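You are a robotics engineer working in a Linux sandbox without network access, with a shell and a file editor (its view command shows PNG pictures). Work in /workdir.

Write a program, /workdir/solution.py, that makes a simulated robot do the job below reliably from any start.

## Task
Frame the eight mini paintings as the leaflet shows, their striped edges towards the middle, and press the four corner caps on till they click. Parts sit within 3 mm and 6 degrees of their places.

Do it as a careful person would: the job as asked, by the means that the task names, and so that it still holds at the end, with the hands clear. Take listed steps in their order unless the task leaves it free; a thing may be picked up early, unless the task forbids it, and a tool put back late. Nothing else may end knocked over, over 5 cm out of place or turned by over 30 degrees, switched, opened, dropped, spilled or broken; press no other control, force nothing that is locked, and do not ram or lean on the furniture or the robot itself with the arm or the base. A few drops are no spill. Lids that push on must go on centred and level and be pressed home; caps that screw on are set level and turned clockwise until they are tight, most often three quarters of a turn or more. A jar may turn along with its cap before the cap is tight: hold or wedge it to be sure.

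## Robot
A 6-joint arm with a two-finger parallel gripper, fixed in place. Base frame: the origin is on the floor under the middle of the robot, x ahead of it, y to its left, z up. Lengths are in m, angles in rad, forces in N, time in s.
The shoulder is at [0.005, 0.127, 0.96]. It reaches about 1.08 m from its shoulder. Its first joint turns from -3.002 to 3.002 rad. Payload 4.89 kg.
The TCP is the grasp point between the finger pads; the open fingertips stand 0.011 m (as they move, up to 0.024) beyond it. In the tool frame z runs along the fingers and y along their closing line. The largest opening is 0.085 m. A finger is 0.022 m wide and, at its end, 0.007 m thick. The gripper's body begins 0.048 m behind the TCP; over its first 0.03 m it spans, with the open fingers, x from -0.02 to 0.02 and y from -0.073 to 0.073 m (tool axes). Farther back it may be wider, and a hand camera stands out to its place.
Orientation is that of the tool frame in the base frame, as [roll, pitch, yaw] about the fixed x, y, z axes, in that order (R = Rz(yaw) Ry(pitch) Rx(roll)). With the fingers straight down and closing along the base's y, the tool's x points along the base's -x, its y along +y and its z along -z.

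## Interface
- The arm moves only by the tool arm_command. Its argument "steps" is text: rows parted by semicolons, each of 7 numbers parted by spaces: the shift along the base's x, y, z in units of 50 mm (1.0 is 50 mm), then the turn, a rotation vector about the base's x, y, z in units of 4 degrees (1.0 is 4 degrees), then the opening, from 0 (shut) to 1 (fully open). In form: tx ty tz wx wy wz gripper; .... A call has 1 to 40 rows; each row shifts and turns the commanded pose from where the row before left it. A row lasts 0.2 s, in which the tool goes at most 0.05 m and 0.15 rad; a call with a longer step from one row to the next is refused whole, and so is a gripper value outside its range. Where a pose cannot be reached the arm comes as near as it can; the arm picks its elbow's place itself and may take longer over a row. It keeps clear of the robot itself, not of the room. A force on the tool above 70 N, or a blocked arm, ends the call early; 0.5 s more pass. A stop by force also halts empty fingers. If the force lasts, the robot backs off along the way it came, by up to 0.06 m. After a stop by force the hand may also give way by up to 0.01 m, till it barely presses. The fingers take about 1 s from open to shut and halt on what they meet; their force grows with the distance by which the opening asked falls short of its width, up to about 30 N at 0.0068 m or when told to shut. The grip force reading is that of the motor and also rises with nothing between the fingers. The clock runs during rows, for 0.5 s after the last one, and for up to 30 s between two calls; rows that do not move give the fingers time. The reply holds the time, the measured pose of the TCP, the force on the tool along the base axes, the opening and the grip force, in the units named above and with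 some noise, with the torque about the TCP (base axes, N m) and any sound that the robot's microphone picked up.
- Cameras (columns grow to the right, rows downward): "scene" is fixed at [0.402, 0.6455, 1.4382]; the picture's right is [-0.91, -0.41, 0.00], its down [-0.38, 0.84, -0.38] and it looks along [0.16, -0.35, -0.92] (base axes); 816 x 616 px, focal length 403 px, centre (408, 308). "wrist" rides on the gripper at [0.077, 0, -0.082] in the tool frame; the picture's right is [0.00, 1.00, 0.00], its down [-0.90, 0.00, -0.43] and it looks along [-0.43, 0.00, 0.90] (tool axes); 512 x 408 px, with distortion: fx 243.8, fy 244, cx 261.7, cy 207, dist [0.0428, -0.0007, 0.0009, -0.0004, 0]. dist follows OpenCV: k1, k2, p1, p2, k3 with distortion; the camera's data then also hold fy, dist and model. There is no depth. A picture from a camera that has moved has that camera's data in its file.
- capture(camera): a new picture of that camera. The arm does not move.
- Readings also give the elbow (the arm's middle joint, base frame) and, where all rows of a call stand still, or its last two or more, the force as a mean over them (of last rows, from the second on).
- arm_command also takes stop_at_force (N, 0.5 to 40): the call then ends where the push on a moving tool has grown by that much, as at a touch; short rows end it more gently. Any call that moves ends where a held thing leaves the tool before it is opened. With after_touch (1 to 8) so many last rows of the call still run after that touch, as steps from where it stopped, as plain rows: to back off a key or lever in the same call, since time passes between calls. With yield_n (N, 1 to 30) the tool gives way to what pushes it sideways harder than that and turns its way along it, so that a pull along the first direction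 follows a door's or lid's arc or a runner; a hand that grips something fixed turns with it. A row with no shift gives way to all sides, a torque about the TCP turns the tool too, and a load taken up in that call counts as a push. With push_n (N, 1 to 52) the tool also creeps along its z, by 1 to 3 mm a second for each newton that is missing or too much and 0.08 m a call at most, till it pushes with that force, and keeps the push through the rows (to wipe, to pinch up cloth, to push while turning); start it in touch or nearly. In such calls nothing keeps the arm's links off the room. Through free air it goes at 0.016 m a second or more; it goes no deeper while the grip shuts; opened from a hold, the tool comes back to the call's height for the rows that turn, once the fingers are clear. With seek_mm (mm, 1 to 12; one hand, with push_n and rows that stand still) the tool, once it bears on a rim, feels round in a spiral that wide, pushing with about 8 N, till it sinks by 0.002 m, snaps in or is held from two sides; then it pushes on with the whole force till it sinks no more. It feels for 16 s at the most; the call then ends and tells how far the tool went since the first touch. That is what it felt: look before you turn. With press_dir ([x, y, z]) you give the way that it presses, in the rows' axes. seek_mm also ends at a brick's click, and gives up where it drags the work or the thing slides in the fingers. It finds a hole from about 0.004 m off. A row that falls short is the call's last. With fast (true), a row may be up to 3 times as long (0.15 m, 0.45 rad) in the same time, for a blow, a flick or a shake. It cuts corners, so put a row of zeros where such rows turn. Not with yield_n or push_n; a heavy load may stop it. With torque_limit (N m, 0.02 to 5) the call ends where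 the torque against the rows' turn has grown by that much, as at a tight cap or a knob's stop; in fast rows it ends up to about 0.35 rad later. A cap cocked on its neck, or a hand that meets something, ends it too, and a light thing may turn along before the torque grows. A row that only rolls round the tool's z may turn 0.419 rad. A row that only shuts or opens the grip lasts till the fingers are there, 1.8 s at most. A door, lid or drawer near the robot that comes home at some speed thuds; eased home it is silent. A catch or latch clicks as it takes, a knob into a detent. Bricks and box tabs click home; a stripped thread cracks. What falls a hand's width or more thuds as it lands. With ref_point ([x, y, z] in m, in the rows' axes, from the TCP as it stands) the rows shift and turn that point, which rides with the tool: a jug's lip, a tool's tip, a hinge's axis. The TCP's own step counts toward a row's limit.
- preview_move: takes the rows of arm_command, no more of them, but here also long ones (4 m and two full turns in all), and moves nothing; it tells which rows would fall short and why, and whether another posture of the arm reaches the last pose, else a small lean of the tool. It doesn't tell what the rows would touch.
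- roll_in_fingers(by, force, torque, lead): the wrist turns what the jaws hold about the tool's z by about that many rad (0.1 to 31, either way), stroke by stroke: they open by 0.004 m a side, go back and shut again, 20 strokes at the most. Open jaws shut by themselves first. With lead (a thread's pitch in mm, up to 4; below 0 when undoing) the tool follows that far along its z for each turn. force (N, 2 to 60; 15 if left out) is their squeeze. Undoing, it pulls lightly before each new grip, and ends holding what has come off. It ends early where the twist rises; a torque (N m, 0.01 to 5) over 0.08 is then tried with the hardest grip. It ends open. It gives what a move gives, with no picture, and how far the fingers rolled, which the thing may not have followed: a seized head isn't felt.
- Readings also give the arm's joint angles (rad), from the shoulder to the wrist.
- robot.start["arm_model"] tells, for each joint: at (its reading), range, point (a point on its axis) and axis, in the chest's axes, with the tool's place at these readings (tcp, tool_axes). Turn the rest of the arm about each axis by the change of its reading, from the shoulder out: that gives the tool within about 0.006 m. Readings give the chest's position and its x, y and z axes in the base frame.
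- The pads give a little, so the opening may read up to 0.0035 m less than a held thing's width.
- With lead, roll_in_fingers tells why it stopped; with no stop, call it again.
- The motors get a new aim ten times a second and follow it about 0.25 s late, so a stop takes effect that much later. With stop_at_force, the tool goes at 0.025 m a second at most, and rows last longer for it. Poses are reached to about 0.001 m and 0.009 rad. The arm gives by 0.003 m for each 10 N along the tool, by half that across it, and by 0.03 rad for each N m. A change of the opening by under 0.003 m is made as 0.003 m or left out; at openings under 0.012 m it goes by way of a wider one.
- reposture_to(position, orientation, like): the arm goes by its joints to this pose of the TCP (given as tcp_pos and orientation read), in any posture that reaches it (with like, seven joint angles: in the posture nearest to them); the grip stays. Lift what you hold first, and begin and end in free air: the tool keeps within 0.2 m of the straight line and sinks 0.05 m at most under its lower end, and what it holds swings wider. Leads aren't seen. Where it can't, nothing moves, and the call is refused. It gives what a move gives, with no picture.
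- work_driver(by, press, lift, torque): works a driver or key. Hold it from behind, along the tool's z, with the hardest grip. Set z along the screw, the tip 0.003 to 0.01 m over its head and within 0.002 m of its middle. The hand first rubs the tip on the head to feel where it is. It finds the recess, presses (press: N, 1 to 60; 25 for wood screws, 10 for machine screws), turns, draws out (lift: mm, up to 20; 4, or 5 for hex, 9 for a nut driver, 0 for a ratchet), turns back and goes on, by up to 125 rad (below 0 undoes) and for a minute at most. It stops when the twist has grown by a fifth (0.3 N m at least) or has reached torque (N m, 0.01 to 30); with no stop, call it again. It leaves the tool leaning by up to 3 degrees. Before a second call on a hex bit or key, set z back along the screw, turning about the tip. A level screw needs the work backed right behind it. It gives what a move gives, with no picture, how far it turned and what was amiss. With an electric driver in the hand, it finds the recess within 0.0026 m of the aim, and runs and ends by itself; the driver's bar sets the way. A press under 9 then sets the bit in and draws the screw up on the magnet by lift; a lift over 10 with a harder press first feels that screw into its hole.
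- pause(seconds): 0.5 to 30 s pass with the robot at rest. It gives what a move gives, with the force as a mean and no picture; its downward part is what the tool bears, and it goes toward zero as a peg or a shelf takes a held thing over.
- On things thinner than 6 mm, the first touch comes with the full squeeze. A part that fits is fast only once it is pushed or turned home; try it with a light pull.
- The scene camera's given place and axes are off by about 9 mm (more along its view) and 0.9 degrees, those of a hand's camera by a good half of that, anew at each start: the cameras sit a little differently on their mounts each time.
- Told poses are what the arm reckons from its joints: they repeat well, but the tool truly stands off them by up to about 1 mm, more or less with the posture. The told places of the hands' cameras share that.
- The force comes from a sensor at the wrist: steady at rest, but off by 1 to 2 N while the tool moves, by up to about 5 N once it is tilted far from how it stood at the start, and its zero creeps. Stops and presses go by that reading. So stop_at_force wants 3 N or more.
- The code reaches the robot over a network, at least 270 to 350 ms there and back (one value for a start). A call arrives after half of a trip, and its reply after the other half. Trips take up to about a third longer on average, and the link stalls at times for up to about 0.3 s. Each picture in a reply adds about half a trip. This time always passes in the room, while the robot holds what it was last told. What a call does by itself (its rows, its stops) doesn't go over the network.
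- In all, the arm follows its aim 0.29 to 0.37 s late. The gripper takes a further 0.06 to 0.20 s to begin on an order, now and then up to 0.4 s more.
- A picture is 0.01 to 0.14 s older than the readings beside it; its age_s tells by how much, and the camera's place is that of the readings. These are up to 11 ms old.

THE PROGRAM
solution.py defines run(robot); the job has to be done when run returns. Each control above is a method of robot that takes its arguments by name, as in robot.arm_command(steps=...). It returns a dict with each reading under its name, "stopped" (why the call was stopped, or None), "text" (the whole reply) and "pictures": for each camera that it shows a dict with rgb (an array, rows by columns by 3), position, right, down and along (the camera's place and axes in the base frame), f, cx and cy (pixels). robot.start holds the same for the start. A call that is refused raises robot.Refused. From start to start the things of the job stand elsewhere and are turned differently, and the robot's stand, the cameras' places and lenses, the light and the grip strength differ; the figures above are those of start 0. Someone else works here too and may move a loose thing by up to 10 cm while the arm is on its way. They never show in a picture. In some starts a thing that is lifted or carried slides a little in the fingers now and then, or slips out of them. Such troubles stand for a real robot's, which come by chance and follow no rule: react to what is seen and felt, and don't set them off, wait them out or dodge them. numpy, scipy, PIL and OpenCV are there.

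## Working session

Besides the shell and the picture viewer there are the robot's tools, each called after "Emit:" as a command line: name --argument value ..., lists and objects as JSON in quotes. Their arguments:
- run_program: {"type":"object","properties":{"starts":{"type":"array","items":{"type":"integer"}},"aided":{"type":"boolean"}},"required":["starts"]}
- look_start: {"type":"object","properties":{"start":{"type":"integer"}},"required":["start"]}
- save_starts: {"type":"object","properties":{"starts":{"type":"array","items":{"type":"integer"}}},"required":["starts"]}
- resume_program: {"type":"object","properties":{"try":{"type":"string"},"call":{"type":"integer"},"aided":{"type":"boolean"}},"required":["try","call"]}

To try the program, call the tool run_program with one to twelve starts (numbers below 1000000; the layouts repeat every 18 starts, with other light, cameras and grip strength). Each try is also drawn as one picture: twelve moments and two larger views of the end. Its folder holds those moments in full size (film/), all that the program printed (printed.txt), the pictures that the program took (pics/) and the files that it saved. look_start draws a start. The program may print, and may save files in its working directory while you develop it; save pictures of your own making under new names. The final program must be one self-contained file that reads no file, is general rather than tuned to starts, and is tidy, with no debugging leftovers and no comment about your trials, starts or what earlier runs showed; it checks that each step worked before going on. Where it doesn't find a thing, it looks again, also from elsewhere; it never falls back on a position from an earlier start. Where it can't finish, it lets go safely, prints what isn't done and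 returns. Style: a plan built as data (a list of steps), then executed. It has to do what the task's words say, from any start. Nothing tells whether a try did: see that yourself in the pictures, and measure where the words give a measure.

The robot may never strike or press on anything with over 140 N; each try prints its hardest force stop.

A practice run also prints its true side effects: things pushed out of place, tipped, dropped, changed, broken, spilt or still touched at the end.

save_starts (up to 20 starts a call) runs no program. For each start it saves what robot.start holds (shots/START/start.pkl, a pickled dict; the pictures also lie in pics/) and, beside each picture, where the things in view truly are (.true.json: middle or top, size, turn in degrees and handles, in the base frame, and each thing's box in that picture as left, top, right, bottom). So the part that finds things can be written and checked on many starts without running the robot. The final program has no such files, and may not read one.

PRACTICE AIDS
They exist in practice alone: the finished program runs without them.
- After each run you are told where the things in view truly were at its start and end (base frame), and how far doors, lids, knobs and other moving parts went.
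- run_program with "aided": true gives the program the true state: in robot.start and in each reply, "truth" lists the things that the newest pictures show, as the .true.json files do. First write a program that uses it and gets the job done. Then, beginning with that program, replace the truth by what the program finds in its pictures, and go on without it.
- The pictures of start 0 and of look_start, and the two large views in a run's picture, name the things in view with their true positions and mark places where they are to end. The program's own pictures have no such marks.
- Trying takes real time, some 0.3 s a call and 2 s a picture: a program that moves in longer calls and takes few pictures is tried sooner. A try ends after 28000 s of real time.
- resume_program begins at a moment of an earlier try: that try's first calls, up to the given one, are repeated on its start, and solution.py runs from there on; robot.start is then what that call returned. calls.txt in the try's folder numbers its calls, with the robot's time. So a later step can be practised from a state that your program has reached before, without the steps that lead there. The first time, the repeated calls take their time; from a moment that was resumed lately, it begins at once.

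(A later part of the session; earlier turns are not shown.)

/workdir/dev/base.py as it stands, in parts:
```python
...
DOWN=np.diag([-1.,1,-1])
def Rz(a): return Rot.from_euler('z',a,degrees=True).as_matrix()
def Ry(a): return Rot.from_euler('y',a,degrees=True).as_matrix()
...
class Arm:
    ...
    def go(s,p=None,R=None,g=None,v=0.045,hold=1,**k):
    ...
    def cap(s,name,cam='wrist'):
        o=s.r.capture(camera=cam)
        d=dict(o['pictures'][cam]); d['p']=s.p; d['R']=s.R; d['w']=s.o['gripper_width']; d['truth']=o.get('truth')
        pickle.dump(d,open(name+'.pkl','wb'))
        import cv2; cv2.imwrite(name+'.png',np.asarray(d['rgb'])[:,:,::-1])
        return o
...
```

View /workdir/tmp/a.png

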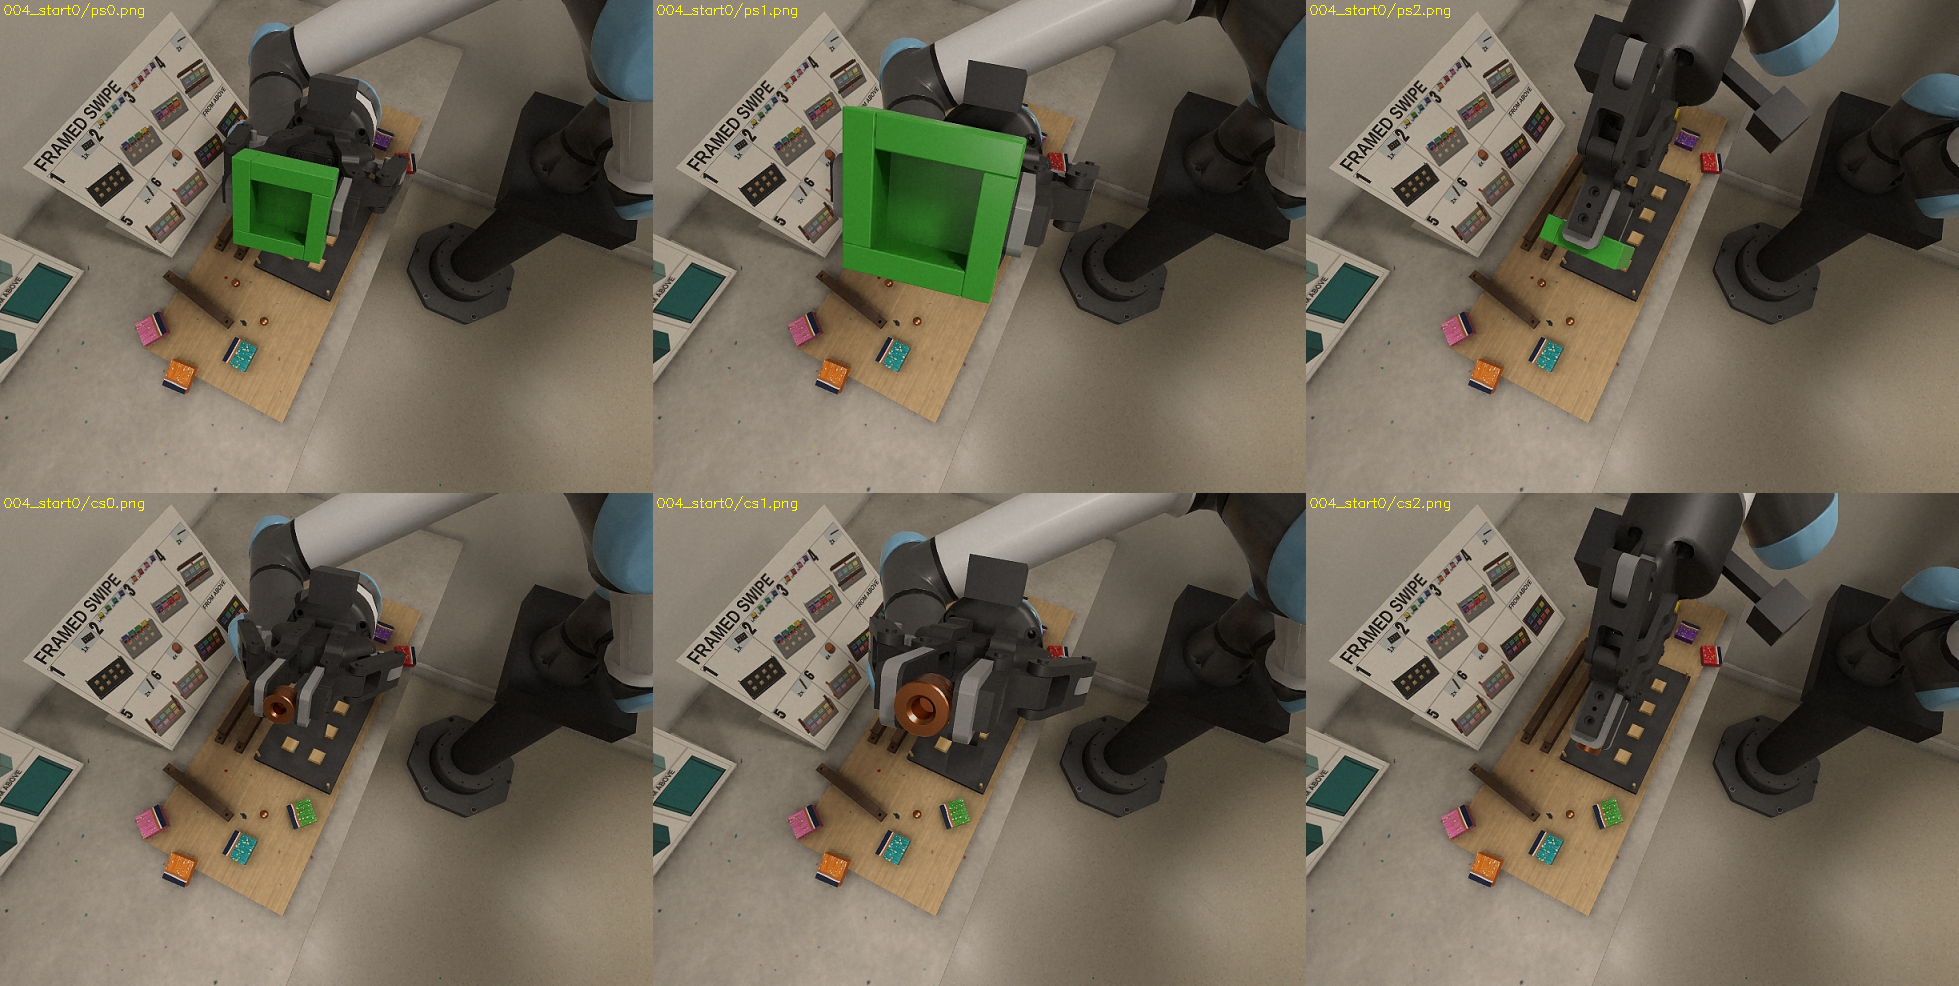

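View /workdir/tmp/b.png

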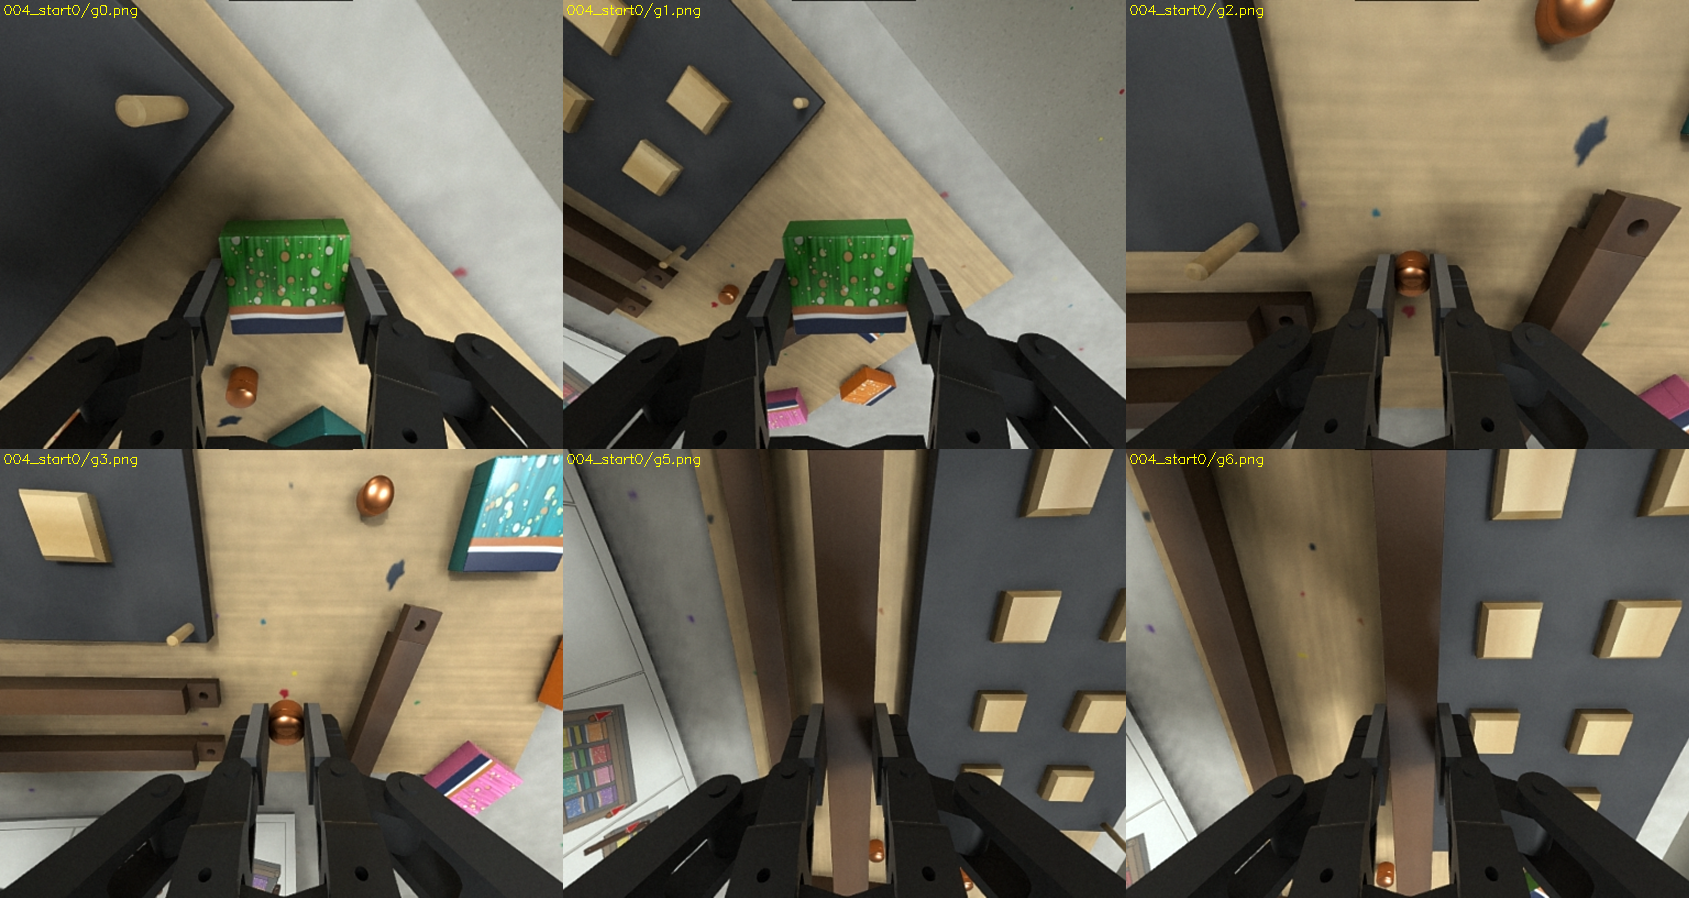

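```bash
cd /workdir; cat > dev/e3.py <<'E'
def reach(p,R):
    z=R[:,2]; w=np.array(p)-0.242*z-np.array([0.06,0,0.96])
    q1=np.arctan2(w[1],w[0])-np.arcsin(0.134/np.hypot(*w[:2]))
    n=np.array([-np.sin(q1),np.cos(q1),0]); u=np.cross(z,n); u/=np.linalg.norm(u)
    e=w-0.1*u-0.134*n
    return np.linalg.norm(e)
def lookpose(t,yaw,dist,ang=12):
    az=np.degrees(np.arctan2(t[1],t[0]-0.06))
    for lean in range(0,50,5):
        R=Rz(az)@Ry(-lean)@Rz(yaw-az)@DOWN
        a=np.array([-np.sin(np.radians(ang)),0,np.cos(np.radians(ang))])
        p=np.array(t)-R@(np.array([0.077,0,-0.082])+a*dist)
        if reach(p,R)<0.80: return p,R
        for ang2 in (20,28):
            a=np.array([-np.sin(np.radians(ang2)),0,np.cos(np.radians(ang2))])
            p=np.array(t)-R@(np.array([0.077,0,-0.082])+a*dist)
            if reach(p,R)<0.80: return p,R
    return lookpose(t,yaw,dist+0.03,ang)
def run(robot):
    A=Arm(robot)
    T=robot.start['truth']; pickle.dump(T,open('truth.pkl','wb'))
    b=np.array([t for t in T if 'backing' in t['name']][0]['centre']); b[2]=0.765
    A.go([b[0]-0.02,b[1],1.0],DOWN); A.cap('k0')
    i=1
    for yaw,dist,ang in ((0,0.2,15),(80,0.22,12),(150,0.21,5),(-80,0.22,12),(0,0.23,35)):
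        A.go(*lookpose(b,yaw,dist,ang)); A.cap('k%d'%i); i+=1
        if yaw==150: A.go(*lookpose(b,40,dist,ang))
    R=Ry(-20)@DOWN; A.go(b-R@(np.array([0.077,0,-0.082])+np.array([-0.34,0,0.94])*0.22),R); A.cap('k%d'%i)
    i=0
    for dx,dys in ((-0.04,(-0.33,-0.11,0.11,0.33)),(0.13,(0.33,0.11,-0.11,-0.33))):
        for dy in dys:
            p=np.array([b[0]+dx,b[1]+dy,0.98])
            while reach(p,DOWN)>0.8: p[:2]*=0.99
            A.go(p,DOWN); A.cap('o%d'%i); i+=1
    A.go([b[0]+0.08,b[1],0.98],Ry(-30)@DOWN); o=A.cap('leaf')
    for j,t in sorted(enumerate(T),key=lambda x:x[1]['centre'][1]):
        if 'backing' in t['name']: continue
        c=np.array(t['centre']); az=np.degrees(np.arctan2(c[1],c[0]-0.06))
        for k,dy in enumerate((-35,35)):
            d=0.24 if 'rail' in t['name'] else 0.2
            if c[0]>b[0]+0.22: d=0.26
            A.go(*lookpose(c,az*0.5+dy,d,22)); A.cap('t%d_%d'%(j,k))
E
cat dev/base.py dev/e3.py > solution.py
```

```text
(no output)
```

Emit:
run_program --starts '[0,1,2,3,4,5,6,7,8]' --aided true

```text
start 0: the program ran to its end; ended at 153 s after 93 calls; force stops 0; side effects: none; picture: runs/005_start0/film.png
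truly, at the start (base frame, m): backing board middle [0.531, 0.354, 0.772], turned -91.0 degrees; mini painting middle [0.629, 0.084, 0.757], turned -23.0 degrees; mini painting middle [0.564, 0.688, 0.757], turned 89.0 degrees; mini painting middle [0.479, 0.577, 0.757], turned 134.0 degrees; mini painting middle [0.567, -0.005, 0.757], turned 4.0 degrees; mini painting middle [0.49, 0.066, 0.757], turned 177.0 degrees; mini painting middle [0.756, 0.718, 0.757], turned 146.0 degrees; mini painting middle [0.408, 0.111, 0.756], turned 116.0 degrees; mini painting middle [0.654, 0.773, 0.754], turned 4.0 degrees; long frame rail middle [0.668, 0.351, 0.759], turned -91.0 degrees; short frame rail middle [0.7, 0.626, 0.759], turned 168.0 degrees; long frame rail middle [0.72, 0.35, 0.759], turned -91.0 degrees; short frame rail middle [0.704, 0.055, 0.759], turned -91.0 degrees; corner cap middle [0.647, 0.562, 0.756], turned -51.0 degrees; corner cap middle [0.551, 0.611, 0.756], turned 141.0 degrees; corner cap middle [0.63, -0.051, 0.756], turned 137.0 degrees
truly, at the end (base frame, m): backing board middle [0.531, 0.354, 0.772], turned -91.0 degrees; mini painting middle [0.629, 0.084, 0.757], turned -23.0 degrees; mini painting middle [0.564, 0.688, 0.757], turned 89.0 degrees; mini painting middle [0.479, 0.577, 0.757], turned 134.0 degrees; mini painting middle [0.567, -0.005, 0.757], turned 4.0 degrees; mini painting middle [0.756, 0.718, 0.757], turned 146.0 degrees; mini painting middle [0.654, 0.773, 0.754], turned 4.0 degrees; long frame rail middle [0.668, 0.351, 0.759], turned -91.0 degrees; short frame rail middle [0.7, 0.626, 0.759], turned 168.0 degrees; long frame rail middle [0.72, 0.35, 0.759], turned -91.0 degrees; short frame rail middle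 [0.704, 0.055, 0.759], turned -91.0 degrees; corner cap middle [0.551, 0.611, 0.756], turned 141.0 degrees; corner cap middle [0.63, -0.051, 0.756], turned 137.0 degrees; corner cap middle [0.652, 0.163, 0.756], turned -62.0 degrees; framing board middle [0.586, 0.353, 0.744], turned -91.0 degrees; mailer leaflet middle [1.073, 0.885, 0.873], turned -90.0 degrees
{"joints allow a turn about the tool's z of": [3.316, -2.618]}
t=114.3 p [0.4831 0.5784 0.8604] err mm [ 2.   1.7 -0. ] deg [-0.   -0.17  0.11] F [0.1, -0.1, -0.2] T [0.02, 0.01, 0.0] w 0.0851 0.0 None {"joints allow a turn about the tool's z of": [2.094, -3.84]}
t=117.8 p [0.4823 0.5804 0.8602] err mm [ 2.3  1.6 -0.2] deg [ 0.14 -0.11 -0.04] F [-0.1, 0.0, -0.2] T [0.01, -0.03, -0.01] w 0.0851 0.1 None {"joints allow a turn about the tool's z of": [3.316, -2.618]}
t=121.2 p [0.5555 0.6116 0.859 ] err mm [ 2.4  0.9 -0.4] deg [-0.17  0.26  0.31] F [-0.1, 0.4, -0.6] T [-0.05, -0.03, 0.01] w 0.0851 0.0 None {"joints allow a turn about the tool's z of": [2.094, -3.84]}
t=124.5 p [0.5545 0.6138 0.8594] err mm [ 2.5  1.  -0. ] deg [-0.19  0.    0.22] F [0.0, 0.0, 0.1] T [-0.01, -0.01, -0.01] w 0.0851 0.1 None {"joints allow a turn about the tool's z of": [3.316, -2.618]}
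t=128.2 p [0.689  0.6295 0.8986] err mm [ 1.6  0.6 -0.9] deg [-0.15  0.27  0.12] F [0.1, 0.0, -0.4] T [-0.01, 0.0, 0.0] w 0.0851 0.2 None {"joints allow a turn about the tool's z of": [2.094, -3.84]}
t=131.6 p [0.6951 0.6161 0.8985] err mm [ 2.1  0.9 -1. ] deg [-0.24  0.05  0.32] F [-0.3, 0.7, -0.2] T [-0.09, -0.03, -0.01] w 0.0851 0.0 None {"joints allow a turn about the tool's z of": [3.316, -2.618]}
t=134.9 p [0.5673 0.6889 0.8602] err mm [ 1.2  1.2 -0.2] deg [-0.02  0.12 -0.  ] F [0.4, -0.1, -0.3] T [0.02, 0.07, 0.0] w 0.0851 0.1 None {"joints allow a turn about the tool's z of": [2.094, -3.84]}
t=138.3 p [0.5665 0.6906 0.8603] err mm [ 1.5  0.8 -0.1] deg [-0.06  0.13  0.2 ] F [0.1, 0.3, -0.3] T [-0.04, 0.0, 0.01] w 0.0851 0.1 None {"joints allow a turn about the tool's z of": [3.316, -2.618]}
t=141.8 p [0.7092 0.6939 0.9076] err mm [ 1.5  0.9 -0.2] deg [0.06 0.21 0.25] F [-1.4, 1.0, 0.1] T [-0.14, -0.2, -0.08] w 0.0851 0.2 None {"joints allow a turn about the tool's z of": [2.094, -3.84]}
t=145.2 p [0.7165 0.6625 0.8933] err mm [ 1.8  0.6 -1.4] deg [-0.06  0.19  0.2 ] F [-0.6, 1.0, 0.2] T [-0.14, -0.08, -0.04] w 0.0851 0.0 None {"joints allow a turn about the tool's z of": [3.316, -2.618]}
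t=148.6 p [0.6423 0.7516 0.8532] err mm [ 2.6  0.2 -1. ] deg [-0.03 -0.12  0.17] F [-1.1, 0.9, 0.4] T [-0.14, -0.16, -0.05] w 0.0851 0.0 None {"joints allow a turn about the tool's z of": [2.094, -3.84]}
t=151.9 p [0.639  0.7453 0.8434] err mm [ 3.  -0.1 -0.9] deg [ 0.03 -0.    0.44] F [-1.0, 1.0, 0.2] T [-0.14, -0.14, -0.04] w 0.0851 0.2 None {"joints allow a turn about the tool's z of": [3.316, -2.618]}

start 1: the program ran to its end; ended at 151 s after 93 calls; force stops 0; side effects: none; picture: runs/005_start1/film.png
truly, at the start (base frame, m): backing board middle [0.63, 0.165, 0.772], turned -90.0 degrees; mini painting middle [0.563, -0.067, 0.757], turned -76.0 degrees; mini painting middle [0.648, 0.566, 0.757], turned 145.0 degrees; mini painting middle [0.514, 0.38, 0.756], turned 42.0 degrees; mini painting middle [0.669, -0.248, 0.756], turned -66.0 degrees; mini painting middle [0.638, -0.066, 0.757], turned -178.0 degrees; mini painting middle [0.545, 0.532, 0.757], turned -105.0 degrees; mini painting middle [0.515, -0.217, 0.756], turned 31.0 degrees; mini painting middle [0.606, 0.421, 0.757], turned 67.0 degrees; long frame rail middle [0.767, 0.165, 0.759], turned -90.0 degrees; short frame rail middle [0.81, 0.46, 0.759], turned -90.0 degrees; long frame rail middle [0.819, 0.165, 0.759], turned -90.0 degrees; short frame rail middle [0.87, -0.239, 0.753], turned -123.0 degrees; corner cap middle [0.692, 0.449, 0.756], turned 123.0 degrees; corner cap middle [0.757, 0.418, 0.756], turned -90.0 degrees; corner cap middle [0.786, -0.026, 0.756], turned 49.0 degrees
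truly, at the end (base frame, m): backing board middle [0.63, 0.165, 0.772], turned -90.0 degrees; mini painting middle [0.563, -0.067, 0.757], turned -76.0 degrees; mini painting middle [0.648, 0.566, 0.757], turned 145.0 degrees; mini painting middle [0.514, 0.38, 0.756], turned 42.0 degrees; mini painting middle [0.669, -0.248, 0.756], turned -66.0 degrees; mini painting middle [0.638, -0.066, 0.757], turned -178.0 degrees; mini painting middle [0.545, 0.532, 0.757], turned -105.0 degrees; mini painting middle [0.515, -0.217, 0.756], turned 31.0 degrees; mini painting middle [0.606, 0.421, 0.757], turned 67.0 degrees; long frame rail middle [0.767, 0.165, 0.759], turned -90.0 degrees; short frame rail middle [0.81, 0.46, 0.759], turned -90.0 degrees; long frame rail middle [0.819, 0.165, 0.759], turned -90.0 degrees; corner cap middle [0.692, 0.449, 0.756], turned 123.0 degrees; corner cap middle [0.757, 0.418, 0.756], turned -90.0 degrees; corner cap middle [0.786, -0.026, 0.756], turned 49.0 degrees; corner cap middle [0.71, -0.155, 0.756], turned 149.0 degrees
0.0853 0.1 None {"joints allow a turn about the tool's z of": [3.491, -2.443]}
t=113.8 p [0.7602 0.4194 0.8571] err mm [ 1.2  2.1 -2.3] deg [0.23 0.04 0.24] F [-0.4, 0.1, -0.5] T [-0.02, -0.04, 0.0] w 0.0853 0.1 None {"joints allow a turn about the tool's z of": [2.269, -3.665]}
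t=117.1 p [0.7592 0.4222 0.8568] err mm [ 0.9  2.6 -2.6] deg [0.2  0.25 0.04] F [-0.5, 0.2, 0.2] T [-0.04, -0.06, 0.0] w 0.0853 0.1 None {"joints allow a turn about the tool's z of": [3.491, -2.443]}
t=120.5 p [0.6089 0.4226 0.8576] err mm [ 0.9  2.2 -2.8] deg [-0.17 -0.25 -0.01] F [0.1, -0.2, -0.2] T [0.05, 0.02, -0.01] w 0.0853 0.1 None {"joints allow a turn about the tool's z of": [2.269, -3.665]}
t=123.8 p [0.6077 0.4259 0.858 ] err mm [ 0.5  3.2 -2.4] deg [-0.05 -0.07  0.19] F [-0.2, 0.3, -0.2] T [-0.05, -0.03, -0.01] w 0.0853 0.0 None {"joints allow a turn about the tool's z of": [3.491, -2.443]}
t=127.1 p [0.6943 0.452  0.8568] err mm [ 0.3  3.6 -2.6] deg [-0.18  0.12  0.48] F [-0.6, -0.2, 0.7] T [0.01, -0.09, 0.0] w 0.0853 0.0 None {"joints allow a turn about the tool's z of": [2.269, -3.665]}
t=130.4 p [0.6941 0.4548 0.8569] err mm [ 0.8  4.1 -2.5] deg [-0.06 -0.07  0.11] F [-0.3, 0.1, 0.6] T [-0.03, -0.05, 0.0] w 0.0853 0.0 None {"joints allow a turn about the tool's z of": [3.491, -2.443]}
t=133.8 p [0.7976 0.4678 0.8972] err mm [-0.2  3.5 -2.3] deg [0.11 0.21 0.35] F [0.0, -0.3, 0.3] T [0.03, -0.01, -0.01] w 0.0853 0.1 None {"joints allow a turn about the tool's z of": [2.269, -3.665]}
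t=137.1 p [0.8019 0.4535 0.8977] err mm [ 0.1  3.5 -1.8] deg [0.13 0.16 0.32] F [-0.6, -0.4, 0.7] T [0.05, -0.08, 0.0] w 0.0853 0.0 None {"joints allow a turn about the tool's z of": [3.491, -2.443]}
t=140.2 p [0.5473 0.5357 0.8578] err mm [ 0.3  4.1 -2.6] deg [-0.04 -0.11  0.26] F [-0.2, -0.1, 0.4] T [0.02, -0.03, 0.01] w 0.0853 0.1 None {"joints allow a turn about the tool's z of": [2.094, -3.84]}
t=143.5 p [0.5466 0.5371 0.8582] err mm [ 0.5  3.3 -2.2] deg [0.15 0.02 0.17] F [0.3, -0.2, 0.3] T [0.02, 0.03, -0.01] w 0.0853 0.1 None {"joints allow a turn about the tool's z of": [3.316, -2.618]}
t=146.9 p [0.6506 0.5686 0.8582] err mm [ 0.6  3.1 -2.2] deg [ 0.31 -0.07  0.24] F [0.1, -1.1, 0.0] T [0.14, 0.0, 0.0] w 0.0853 0.0 None {"joints allow a turn about the tool's z of": [2.094, -3.84]}
t=150.2 p [0.6503 0.5702 0.8579] err mm [ 1.2  2.5 -2.5] deg [ 0.08 -0.09  0.2 ] F [0.1, -0.3, 0.2] T [0.05, 0.01, 0.0] w 0.0853 0.0 None {"joints allow a turn about the tool's z of": [3.316, -2.618]}

start 2: the program ran to its end; ended at 156 s after 93 calls; force stops 0; side effects: none; picture: runs/005_start2/film.png
truly, at the start (base frame, m): backing board middle [0.522, 0.197, 0.772], turned 91.0 degrees; mini painting middle [0.414, -0.036, 0.754], turned 118.0 degrees; mini painting middle [0.682, 0.382, 0.757], turned 168.0 degrees; mini painting middle [0.508, 0.406, 0.757], turned -114.0 degrees; mini painting middle [0.527, -0.237, 0.757], turned -81.0 degrees; mini painting middle [0.511, -0.112, 0.757], turned -167.0 degrees; mini painting middle [0.438, 0.525, 0.757], turned -149.0 degrees; mini painting middle [0.436, -0.214, 0.757], turned 1.0 degrees; mini painting middle [0.6, 0.475, 0.757], turned -31.0 degrees; long frame rail middle [0.674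, 0.172, 0.759], turned -90.0 degrees; short frame rail middle [0.712, 0.549, 0.759], turned 8.0 degrees; long frame rail middle [0.726, 0.172, 0.759], turned -90.0 degrees; short frame rail middle [0.66, -0.25, 0.758], turned -56.0 degrees; corner cap middle [0.535, 0.476, 0.756], turned -66.0 degrees; corner cap middle [0.538, 0.567, 0.756], turned -42.0 degrees; corner cap middle [0.787, -0.093, 0.747], turned 74.0 degrees
truly, at the end (base frame, m): backing board middle [0.522, 0.197, 0.772], turned 91.0 degrees; mini painting middle [0.414, -0.036, 0.754], turned 118.0 degrees; mini painting middle [0.682, 0.382, 0.757], turned 168.0 degrees; mini painting middle [0.508, 0.406, 0.757], turned -114.0 degrees; mini painting middle [0.438, 0.525, 0.757], turned -149.0 degrees; mini painting middle [0.6, 0.475, 0.757], turned -31.0 degrees; long frame rail middle [0.674, 0.172, 0.759], turned -90.0 degrees; short frame rail middle [0.712, 0.549, 0.759], turned 8.0 degrees; long frame rail middle [0.726, 0.172, 0.759], turned -90.0 degrees; short frame rail middle [0.66, -0.25, 0.758], turned -56.0 degrees; corner cap middle [0.535, 0.476, 0.756], turned -66.0 degrees; corner cap middle [0.538, 0.567, 0.756], turned -42.0 degrees; corner cap middle [0.787, -0.093, 0.747], turned 74.0 degrees; framing board middle [0.592, 0.171, 0.744], turned -90.0 degrees
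 allow a turn about the tool's z of": [3.491, -2.443]}
t=117.3 p [0.5089 0.4061 0.8611] err mm [-1.1  0.6  0.7] deg [ 0.13 -0.09  0.07] F [-0.4, 0.0, -0.7] T [0.01, -0.05, 0.0] w 0.0853 0.0 None {"joints allow a turn about the tool's z of": [2.269, -3.665]}
t=120.8 p [0.5079 0.408  0.861 ] err mm [-1.3  0.3  0.6] deg [ 0.03 -0.27  0.09] F [0.0, 0.1, -0.8] T [-0.01, 0.0, -0.02] w 0.0853 0.2 None {"joints allow a turn about the tool's z of": [3.491, -2.443]}
t=124.2 p [0.601  0.4746 0.8604] err mm [-1.   0.1 -0. ] deg [-0.12  0.15 -0.08] F [-0.3, 0.0, -0.7] T [-0.01, -0.05, -0.02] w 0.0853 0.1 None {"joints allow a turn about the tool's z of": [2.269, -3.84]}
t=127.5 p [0.6005 0.4761 0.8608] err mm [-0.7 -0.6  0.4] deg [-0.15 -0.01  0.23] F [-0.1, 0.2, -0.3] T [-0.03, -0.01, -0.01] w 0.0853 0.0 None {"joints allow a turn about the tool's z of": [3.491, -2.618]}
t=130.9 p [0.5365 0.4755 0.8602] err mm [-0.5 -0.1  0.8] deg [-0.15 -0.26  0.35] F [0.2, -0.1, -0.2] T [0.01, 0.04, -0.01] w 0.0853 0.0 None {"joints allow a turn about the tool's z of": [2.269, -3.84]}
t=134.6 p [0.5357 0.4766 0.8599] err mm [-0.4 -1.2  0.5] deg [ 0.19 -0.23  0.09] F [-0.3, 0.0, -0.1] T [0.0, -0.04, -0.01] w 0.0853 0.1 None {"joints allow a turn about the tool's z of": [3.491, -2.618]}
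t=138.0 p [0.4391 0.5237 0.8605] err mm [-1.  -1.   0.1] deg [ 0.05  0.11 -0.12] F [-0.1, -0.4, -0.6] T [0.06, -0.02, -0.01] w 0.0853 0.0 None {"joints allow a turn about the tool's z of": [2.094, -3.84]}
t=141.4 p [0.438  0.5257 0.8606] err mm [-1.  -1.1  0.2] deg [-0.14  0.1   0.19] F [0.1, 0.0, -0.5] T [0.01, 0.0, -0.02] w 0.0853 0.1 None {"joints allow a turn about the tool's z of": [3.316, -2.618]}
t=145.1 p [0.6991 0.5504 0.8996] err mm [-0.4 -1.9  0.1] deg [-0.26 -0.17  0.25] F [-0.2, 0.3, -0.4] T [-0.05, -0.02, -0.01] w 0.0853 0.0 None {"joints allow a turn about the tool's z of": [2.094, -3.84]}
t=148.5 p [0.7048 0.5376 0.8997] err mm [ 0.2 -0.8  0.2] deg [ 0.14 -0.21  0.16] F [-0.2, -0.2, -0.5] T [0.01, -0.03, 0.0] w 0.0853 0.2 None {"joints allow a turn about the tool's z of": [3.491, -2.618]}
t=151.9 p [0.5395 0.5654 0.8591] err mm [-0.5 -1.2 -0.3] deg [0.11 0.1  0.18] F [0.2, -0.3, -0.4] T [0.04, 0.03, 0.01] w 0.0853 0.0 None {"joints allow a turn about the tool's z of": [2.094, -3.84]}
t=155.4 p [0.5387 0.5666 0.8592] err mm [-0.3 -2.2 -0.2] deg [ 0.22 -0.09  0.15] F [-0.3, -0.7, -0.4] T [0.09, -0.04, -0.01] w 0.0853 0.1 None {"joints allow a turn about the tool's z of": [3.316, -2.618]}

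start 3: the program ran to its end; ended at 161 s after 93 calls; force stops 0; side effects: none; picture: runs/005_start3/film.png
truly, at the start (base frame, m): backing board middle [0.53, 0.315, 0.772], turned -90.0 degrees; mini painting middle [0.631, 0.098, 0.757], turned 165.0 degrees; mini painting middle [0.635, 0.622, 0.757], turned 92.0 degrees; mini painting middle [0.443, 0.541, 0.757], turned -64.0 degrees; mini painting middle [0.611, -0.102, 0.755], turned -5.0 degrees; mini painting middle [0.445, 0.04, 0.757], turned -152.0 degrees; mini painting middle [0.425, 0.664, 0.757], turned -55.0 degrees; mini painting middle [0.481, -0.071, 0.757], turned -104.0 degrees; mini painting middle [0.511, 0.721, 0.757], turned -160.0 degrees; long frame rail middle [0.667, 0.315, 0.759], turned -90.0 degrees; short frame rail middle [0.705, 0.637, 0.759], turned 83.0 degrees; long frame rail middle [0.719, 0.315, 0.759], turned -90.0 degrees; short frame rail middle [0.761, -0.047, 0.757], turned -64.0 degrees; corner cap middle [0.651, 0.724, 0.756], turned 118.0 degrees; corner cap middle [0.59, 0.718, 0.756], turned 131.0 degrees; corner cap middle [0.548, 0.0, 0.756], turned -101.0 degrees
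truly, at the end (base frame, m): backing board middle [0.53, 0.315, 0.772], turned -90.0 degrees; mini painting middle [0.631, 0.098, 0.757], turned 165.0 degrees; mini painting middle [0.635, 0.622, 0.757], turned 92.0 degrees; mini painting middle [0.443, 0.541, 0.757], turned -64.0 degrees; mini painting middle [0.611, -0.102, 0.755], turned -5.0 degrees; mini painting middle [0.425, 0.664, 0.757], turned -55.0 degrees; mini painting middle [0.481, -0.071, 0.757], turned -104.0 degrees; mini painting middle [0.511, 0.721, 0.757], turned -160.0 degrees; long frame rail middle [0.667, 0.315, 0.759], turned -90.0 degrees; short frame rail middle [0.705, 0.637, 0.759], turned 83.0 degrees; long frame rail middle [0.719, 0.315, 0.759], turned -90.0 degrees; short frame rail middle [0.761, -0.047, 0.757], turned -64.0 degrees; corner cap middle [0.651, 0.724, 0.756], turned 118.0 degrees; corner cap middle [0.59, 0.718, 0.756], turned 131.0 degrees; corner cap middle [0.542, -0.047, 0.756], turned -117.0 degrees; framing board middle [0.585, 0.315, 0.744], turned -90.0 degrees
{"joints allow a turn about the tool's z of": [3.316, -2.618]}
t=120.8 p [0.6369 0.6229 0.8593] err mm [-0.1  1.3 -1.1] deg [-0.2   0.04  0.46] F [-0.6, -0.5, 0.0] T [0.08, -0.11, 0.0] w 0.0853 0.1 None {"joints allow a turn about the tool's z of": [2.094, -3.84]}
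t=124.3 p [0.6366 0.6243 0.8595] err mm [ 0.5  0.5 -0.9] deg [ 0.05 -0.14  0.2 ] F [-0.8, 0.2, 0.3] T [-0.01, -0.12, -0.01] w 0.0853 0.0 None {"joints allow a turn about the tool's z of": [3.316, -2.618]}
t=127.9 p [0.6707 0.645  0.8885] err mm [ 0.5  0.2 -0.4] deg [-0.24 -0.12  0.38] F [-1.0, 0.0, -0.3] T [0.0, -0.15, -0.01] w 0.0853 0.0 None {"joints allow a turn about the tool's z of": [2.094, -3.84]}
t=131.5 p [0.686  0.6076 0.8879] err mm [ 0.3  0.6 -1. ] deg [ 0.08 -0.09  0.18] F [0.3, 0.4, 0.1] T [-0.06, 0.05, -0.01] w 0.0853 0.0 None {"joints allow a turn about the tool's z of": [3.316, -2.618]}
t=134.9 p [0.427  0.6647 0.8591] err mm [-0.1  0.9 -1.3] deg [-0.23 -0.27  0.53] F [0.2, -0.3, 0.1] T [0.07, 0.03, 0.0] w 0.0853 0.0 None {"joints allow a turn about the tool's z of": [2.094, -4.014]}
t=138.4 p [0.4269 0.6662 0.8592] err mm [ 1.   0.3 -1.2] deg [ 0.12 -0.15  0.49] F [-0.3, -0.1, 0.3] T [0.02, -0.05, 0.0] w 0.0853 0.0 None {"joints allow a turn about the tool's z of": [3.316, -2.793]}
t=142.2 p [0.5924 0.7184 0.858 ] err mm [ 0.3  0.7 -1.4] deg [-0.33 -0.07  0.39] F [-0.3, 0.1, 0.6] T [0.0, -0.05, 0.0] w 0.0853 0.1 None {"joints allow a turn about the tool's z of": [2.094, -3.84]}
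t=145.8 p [0.5915 0.7196 0.8584] err mm [ 0.5 -0.2 -1. ] deg [-0.1  -0.18  0.24] F [-0.4, 0.1, 0.4] T [0.0, -0.05, 0.0] w 0.0853 0.1 None {"joints allow a turn about the tool's z of": [3.316, -2.618]}
t=149.4 p [0.513  0.7213 0.8592] err mm [-0.1  0.5 -1.2] deg [-0.23 -0.21  0.48] F [-0.1, 0.6, 0.6] T [-0.08, -0.02, -0.01] w 0.0853 0.1 None {"joints allow a turn about the tool's z of": [2.094, -4.014]}
t=153.0 p [0.5122 0.7227 0.8591] err mm [ 0.3 -0.2 -1.3] deg [ 0.06 -0.26  0.22] F [-0.2, 0.2, 0.1] T [-0.03, -0.04, -0.01] w 0.0853 0.1 None {"joints allow a turn about the tool's z of": [3.316, -2.793]}
t=156.7 p [0.6288 0.7205 0.848 ] err mm [-0.3  0.  -1.5] deg [-0.14 -0.03  0.33] F [-0.6, 0.0, 0.0] T [-0.02, -0.11, -0.01] w 0.0853 0.0 None {"joints allow a turn about the tool's z of": [2.094, -3.84]}
t=160.3 p [0.6374 0.7037 0.847 ] err mm [-0.1  0.7 -1.8] deg [ 0.11 -0.39  0.78] F [-0.1, 0.4, 0.3] T [-0.07, -0.02, -0.01] w 0.0853 0.0 None {"joints allow a turn about the tool's z of": [3.316, -2.618]}

start 4: the program ran to its end; ended at 160 s after 93 calls; force stops 0; side effects: none; picture: runs/005_start4/film.png
truly, at the start (base frame, m): backing board middle [0.582, 0.208, 0.772], turned -89.0 degrees; mini painting middle [0.709, -0.17, 0.757], turned 79.0 degrees; mini painting middle [0.575, 0.507, 0.757], turned -30.0 degrees; mini painting middle [0.605, 0.623, 0.756], turned -10.0 degrees; mini painting middle [0.622, -0.15, 0.757], turned -64.0 degrees; mini painting middle [0.543, -0.042, 0.757], turned 65.0 degrees; mini painting middle [0.686, 0.604, 0.757], turned -173.0 degrees; mini painting middle [0.691, 0.006, 0.757], turned 9.0 degrees; mini painting middle [0.461, 0.519, 0.755], turned 50.0 degrees; long frame rail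 middle [0.719, 0.21, 0.759], turned -89.0 degrees; short frame rail middle [0.766, 0.598, 0.759], turned -97.0 degrees; long frame rail middle [0.771, 0.21, 0.759], turned -89.0 degrees; short frame rail middle [0.799, -0.11, 0.759], turned 98.0 degrees; corner cap middle [0.793, 0.473, 0.756], turned 12.0 degrees; corner cap middle [0.752, 0.45, 0.756], turned 48.0 degrees; corner cap middle [0.476, -0.082, 0.756], turned 76.0 degrees
truly, at the end (base frame, m): backing board middle [0.582, 0.208, 0.772], turned -89.0 degrees; mini painting middle [0.575, 0.507, 0.757], turned -30.0 degrees; mini painting middle [0.605, 0.623, 0.756], turned -10.0 degrees; mini painting middle [0.622, -0.15, 0.757], turned -64.0 degrees; mini painting middle [0.543, -0.042, 0.757], turned 65.0 degrees; mini painting middle [0.686, 0.604, 0.757], turned -173.0 degrees; mini painting middle [0.691, 0.006, 0.757], turned 9.0 degrees; mini painting middle [0.461, 0.519, 0.755], turned 50.0 degrees; long frame rail middle [0.719, 0.21, 0.759], turned -89.0 degrees; short frame rail middle [0.766, 0.598, 0.759], turned -97.0 degrees; long frame rail middle [0.771, 0.21, 0.759], turned -89.0 degrees; corner cap middle [0.476, -0.082, 0.756], turned 76.0 degrees; corner cap middle [0.522, -0.185, 0.756], turned 111.0 degrees; framing board middle [0.637, 0.209, 0.744], turned -89.0 degrees
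02] w 0.0851 0.0 None {"joints allow a turn about the tool's z of": [3.491, -2.443]}
t=120.9 p [0.7927 0.4748 0.858 ] err mm [-2.3  2.5 -1.4] deg [-0.34 -0.01  0.27] F [0.3, 0.1, 0.0] T [0.0, 0.02, -0.02] w 0.0851 0.0 None {"joints allow a turn about the tool's z of": [2.269, -3.665]}
t=124.4 p [0.7916 0.4777 0.8579] err mm [-2.7  3.1 -1.5] deg [-0.06 -0.07  0.3 ] F [0.3, -0.5, 0.3] T [0.07, 0.02, -0.02] w 0.0851 0.1 None {"joints allow a turn about the tool's z of": [3.491, -2.443]}
t=127.6 p [0.5739 0.5096 0.8586] err mm [-3.1  3.1 -1.8] deg [ 0.01 -0.06  0.03] F [0.4, -0.6, 0.1] T [0.08, 0.06, -0.01] w 0.0851 0.1 None {"joints allow a turn about the tool's z of": [2.094, -3.84]}
t=131.3 p [0.5737 0.5115 0.8583] err mm [-2.4  2.8 -2.1] deg [0.05 0.08 0.23] F [0.2, -0.2, 0.2] T [0.04, 0.03, -0.02] w 0.0851 0.1 None {"joints allow a turn about the tool's z of": [3.316, -2.618]}
t=134.9 p [0.4601 0.5213 0.8567] err mm [-3.   2.6 -1.7] deg [ 0.07 -0.13  0.16] F [0.5, -0.6, 0.0] T [0.1, 0.06, 0.0] w 0.0851 0.1 None {"joints allow a turn about the tool's z of": [2.094, -3.84]}
t=138.4 p [0.4591 0.5233 0.8569] err mm [-2.9  2.5 -1.5] deg [0.1  0.18 0.07] F [0.1, -0.5, 0.0] T [0.07, 0.01, 0.0] w 0.0851 0.0 None {"joints allow a turn about the tool's z of": [3.316, -2.618]}
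t=142.1 p [0.7412 0.5962 0.8972] err mm [-3.   2.8 -1.1] deg [-0.02 -0.06  0.15] F [-0.3, -0.8, -0.1] T [0.12, -0.07, -0.01] w 0.0851 0.0 None {"joints allow a turn about the tool's z of": [2.094, -3.84]}
t=145.6 p [0.7432 0.5715 0.8877] err mm [-2.4  2.8 -1.2] deg [-0.16  0.07  0.13] F [0.1, -0.6, 0.3] T [0.09, 0.0, 0.0] w 0.0851 0.1 None {"joints allow a turn about the tool's z of": [3.491, -2.618]}
t=149.2 p [0.686  0.6065 0.8595] err mm [-2.   3.  -0.9] deg [-0.29  0.18  0.2 ] F [0.1, -0.3, 1.0] T [0.06, 0.0, 0.01] w 0.0851 0.1 None {"joints allow a turn about the tool's z of": [2.094, -3.84]}
t=152.7 p [0.6841 0.6083 0.8593] err mm [-3.   2.6 -1.1] deg [0.05 0.08 0.23] F [0.4, -0.9, -0.1] T [0.13, 0.04, -0.01] w 0.0851 0.0 None {"joints allow a turn about the tool's z of": [3.316, -2.618]}
t=156.2 p [0.6042 0.6258 0.858 ] err mm [-2.8  3.2 -1.4] deg [-0.02 -0.29  0.3 ] F [0.3, -0.8, 0.3] T [0.14, 0.02, -0.03] w 0.0851 0.2 None {"joints allow a turn about the tool's z of": [2.094, -3.84]}
t=159.8 p [0.6035 0.6271 0.8582] err mm [-2.6  2.3 -1.2] deg [-0.25 -0.09  0.1 ] F [0.3, -0.2, -0.1] T [0.05, 0.01, -0.01] w 0.0851 0.1 None {"joints allow a turn about the tool's z of": [3.316, -2.618]}

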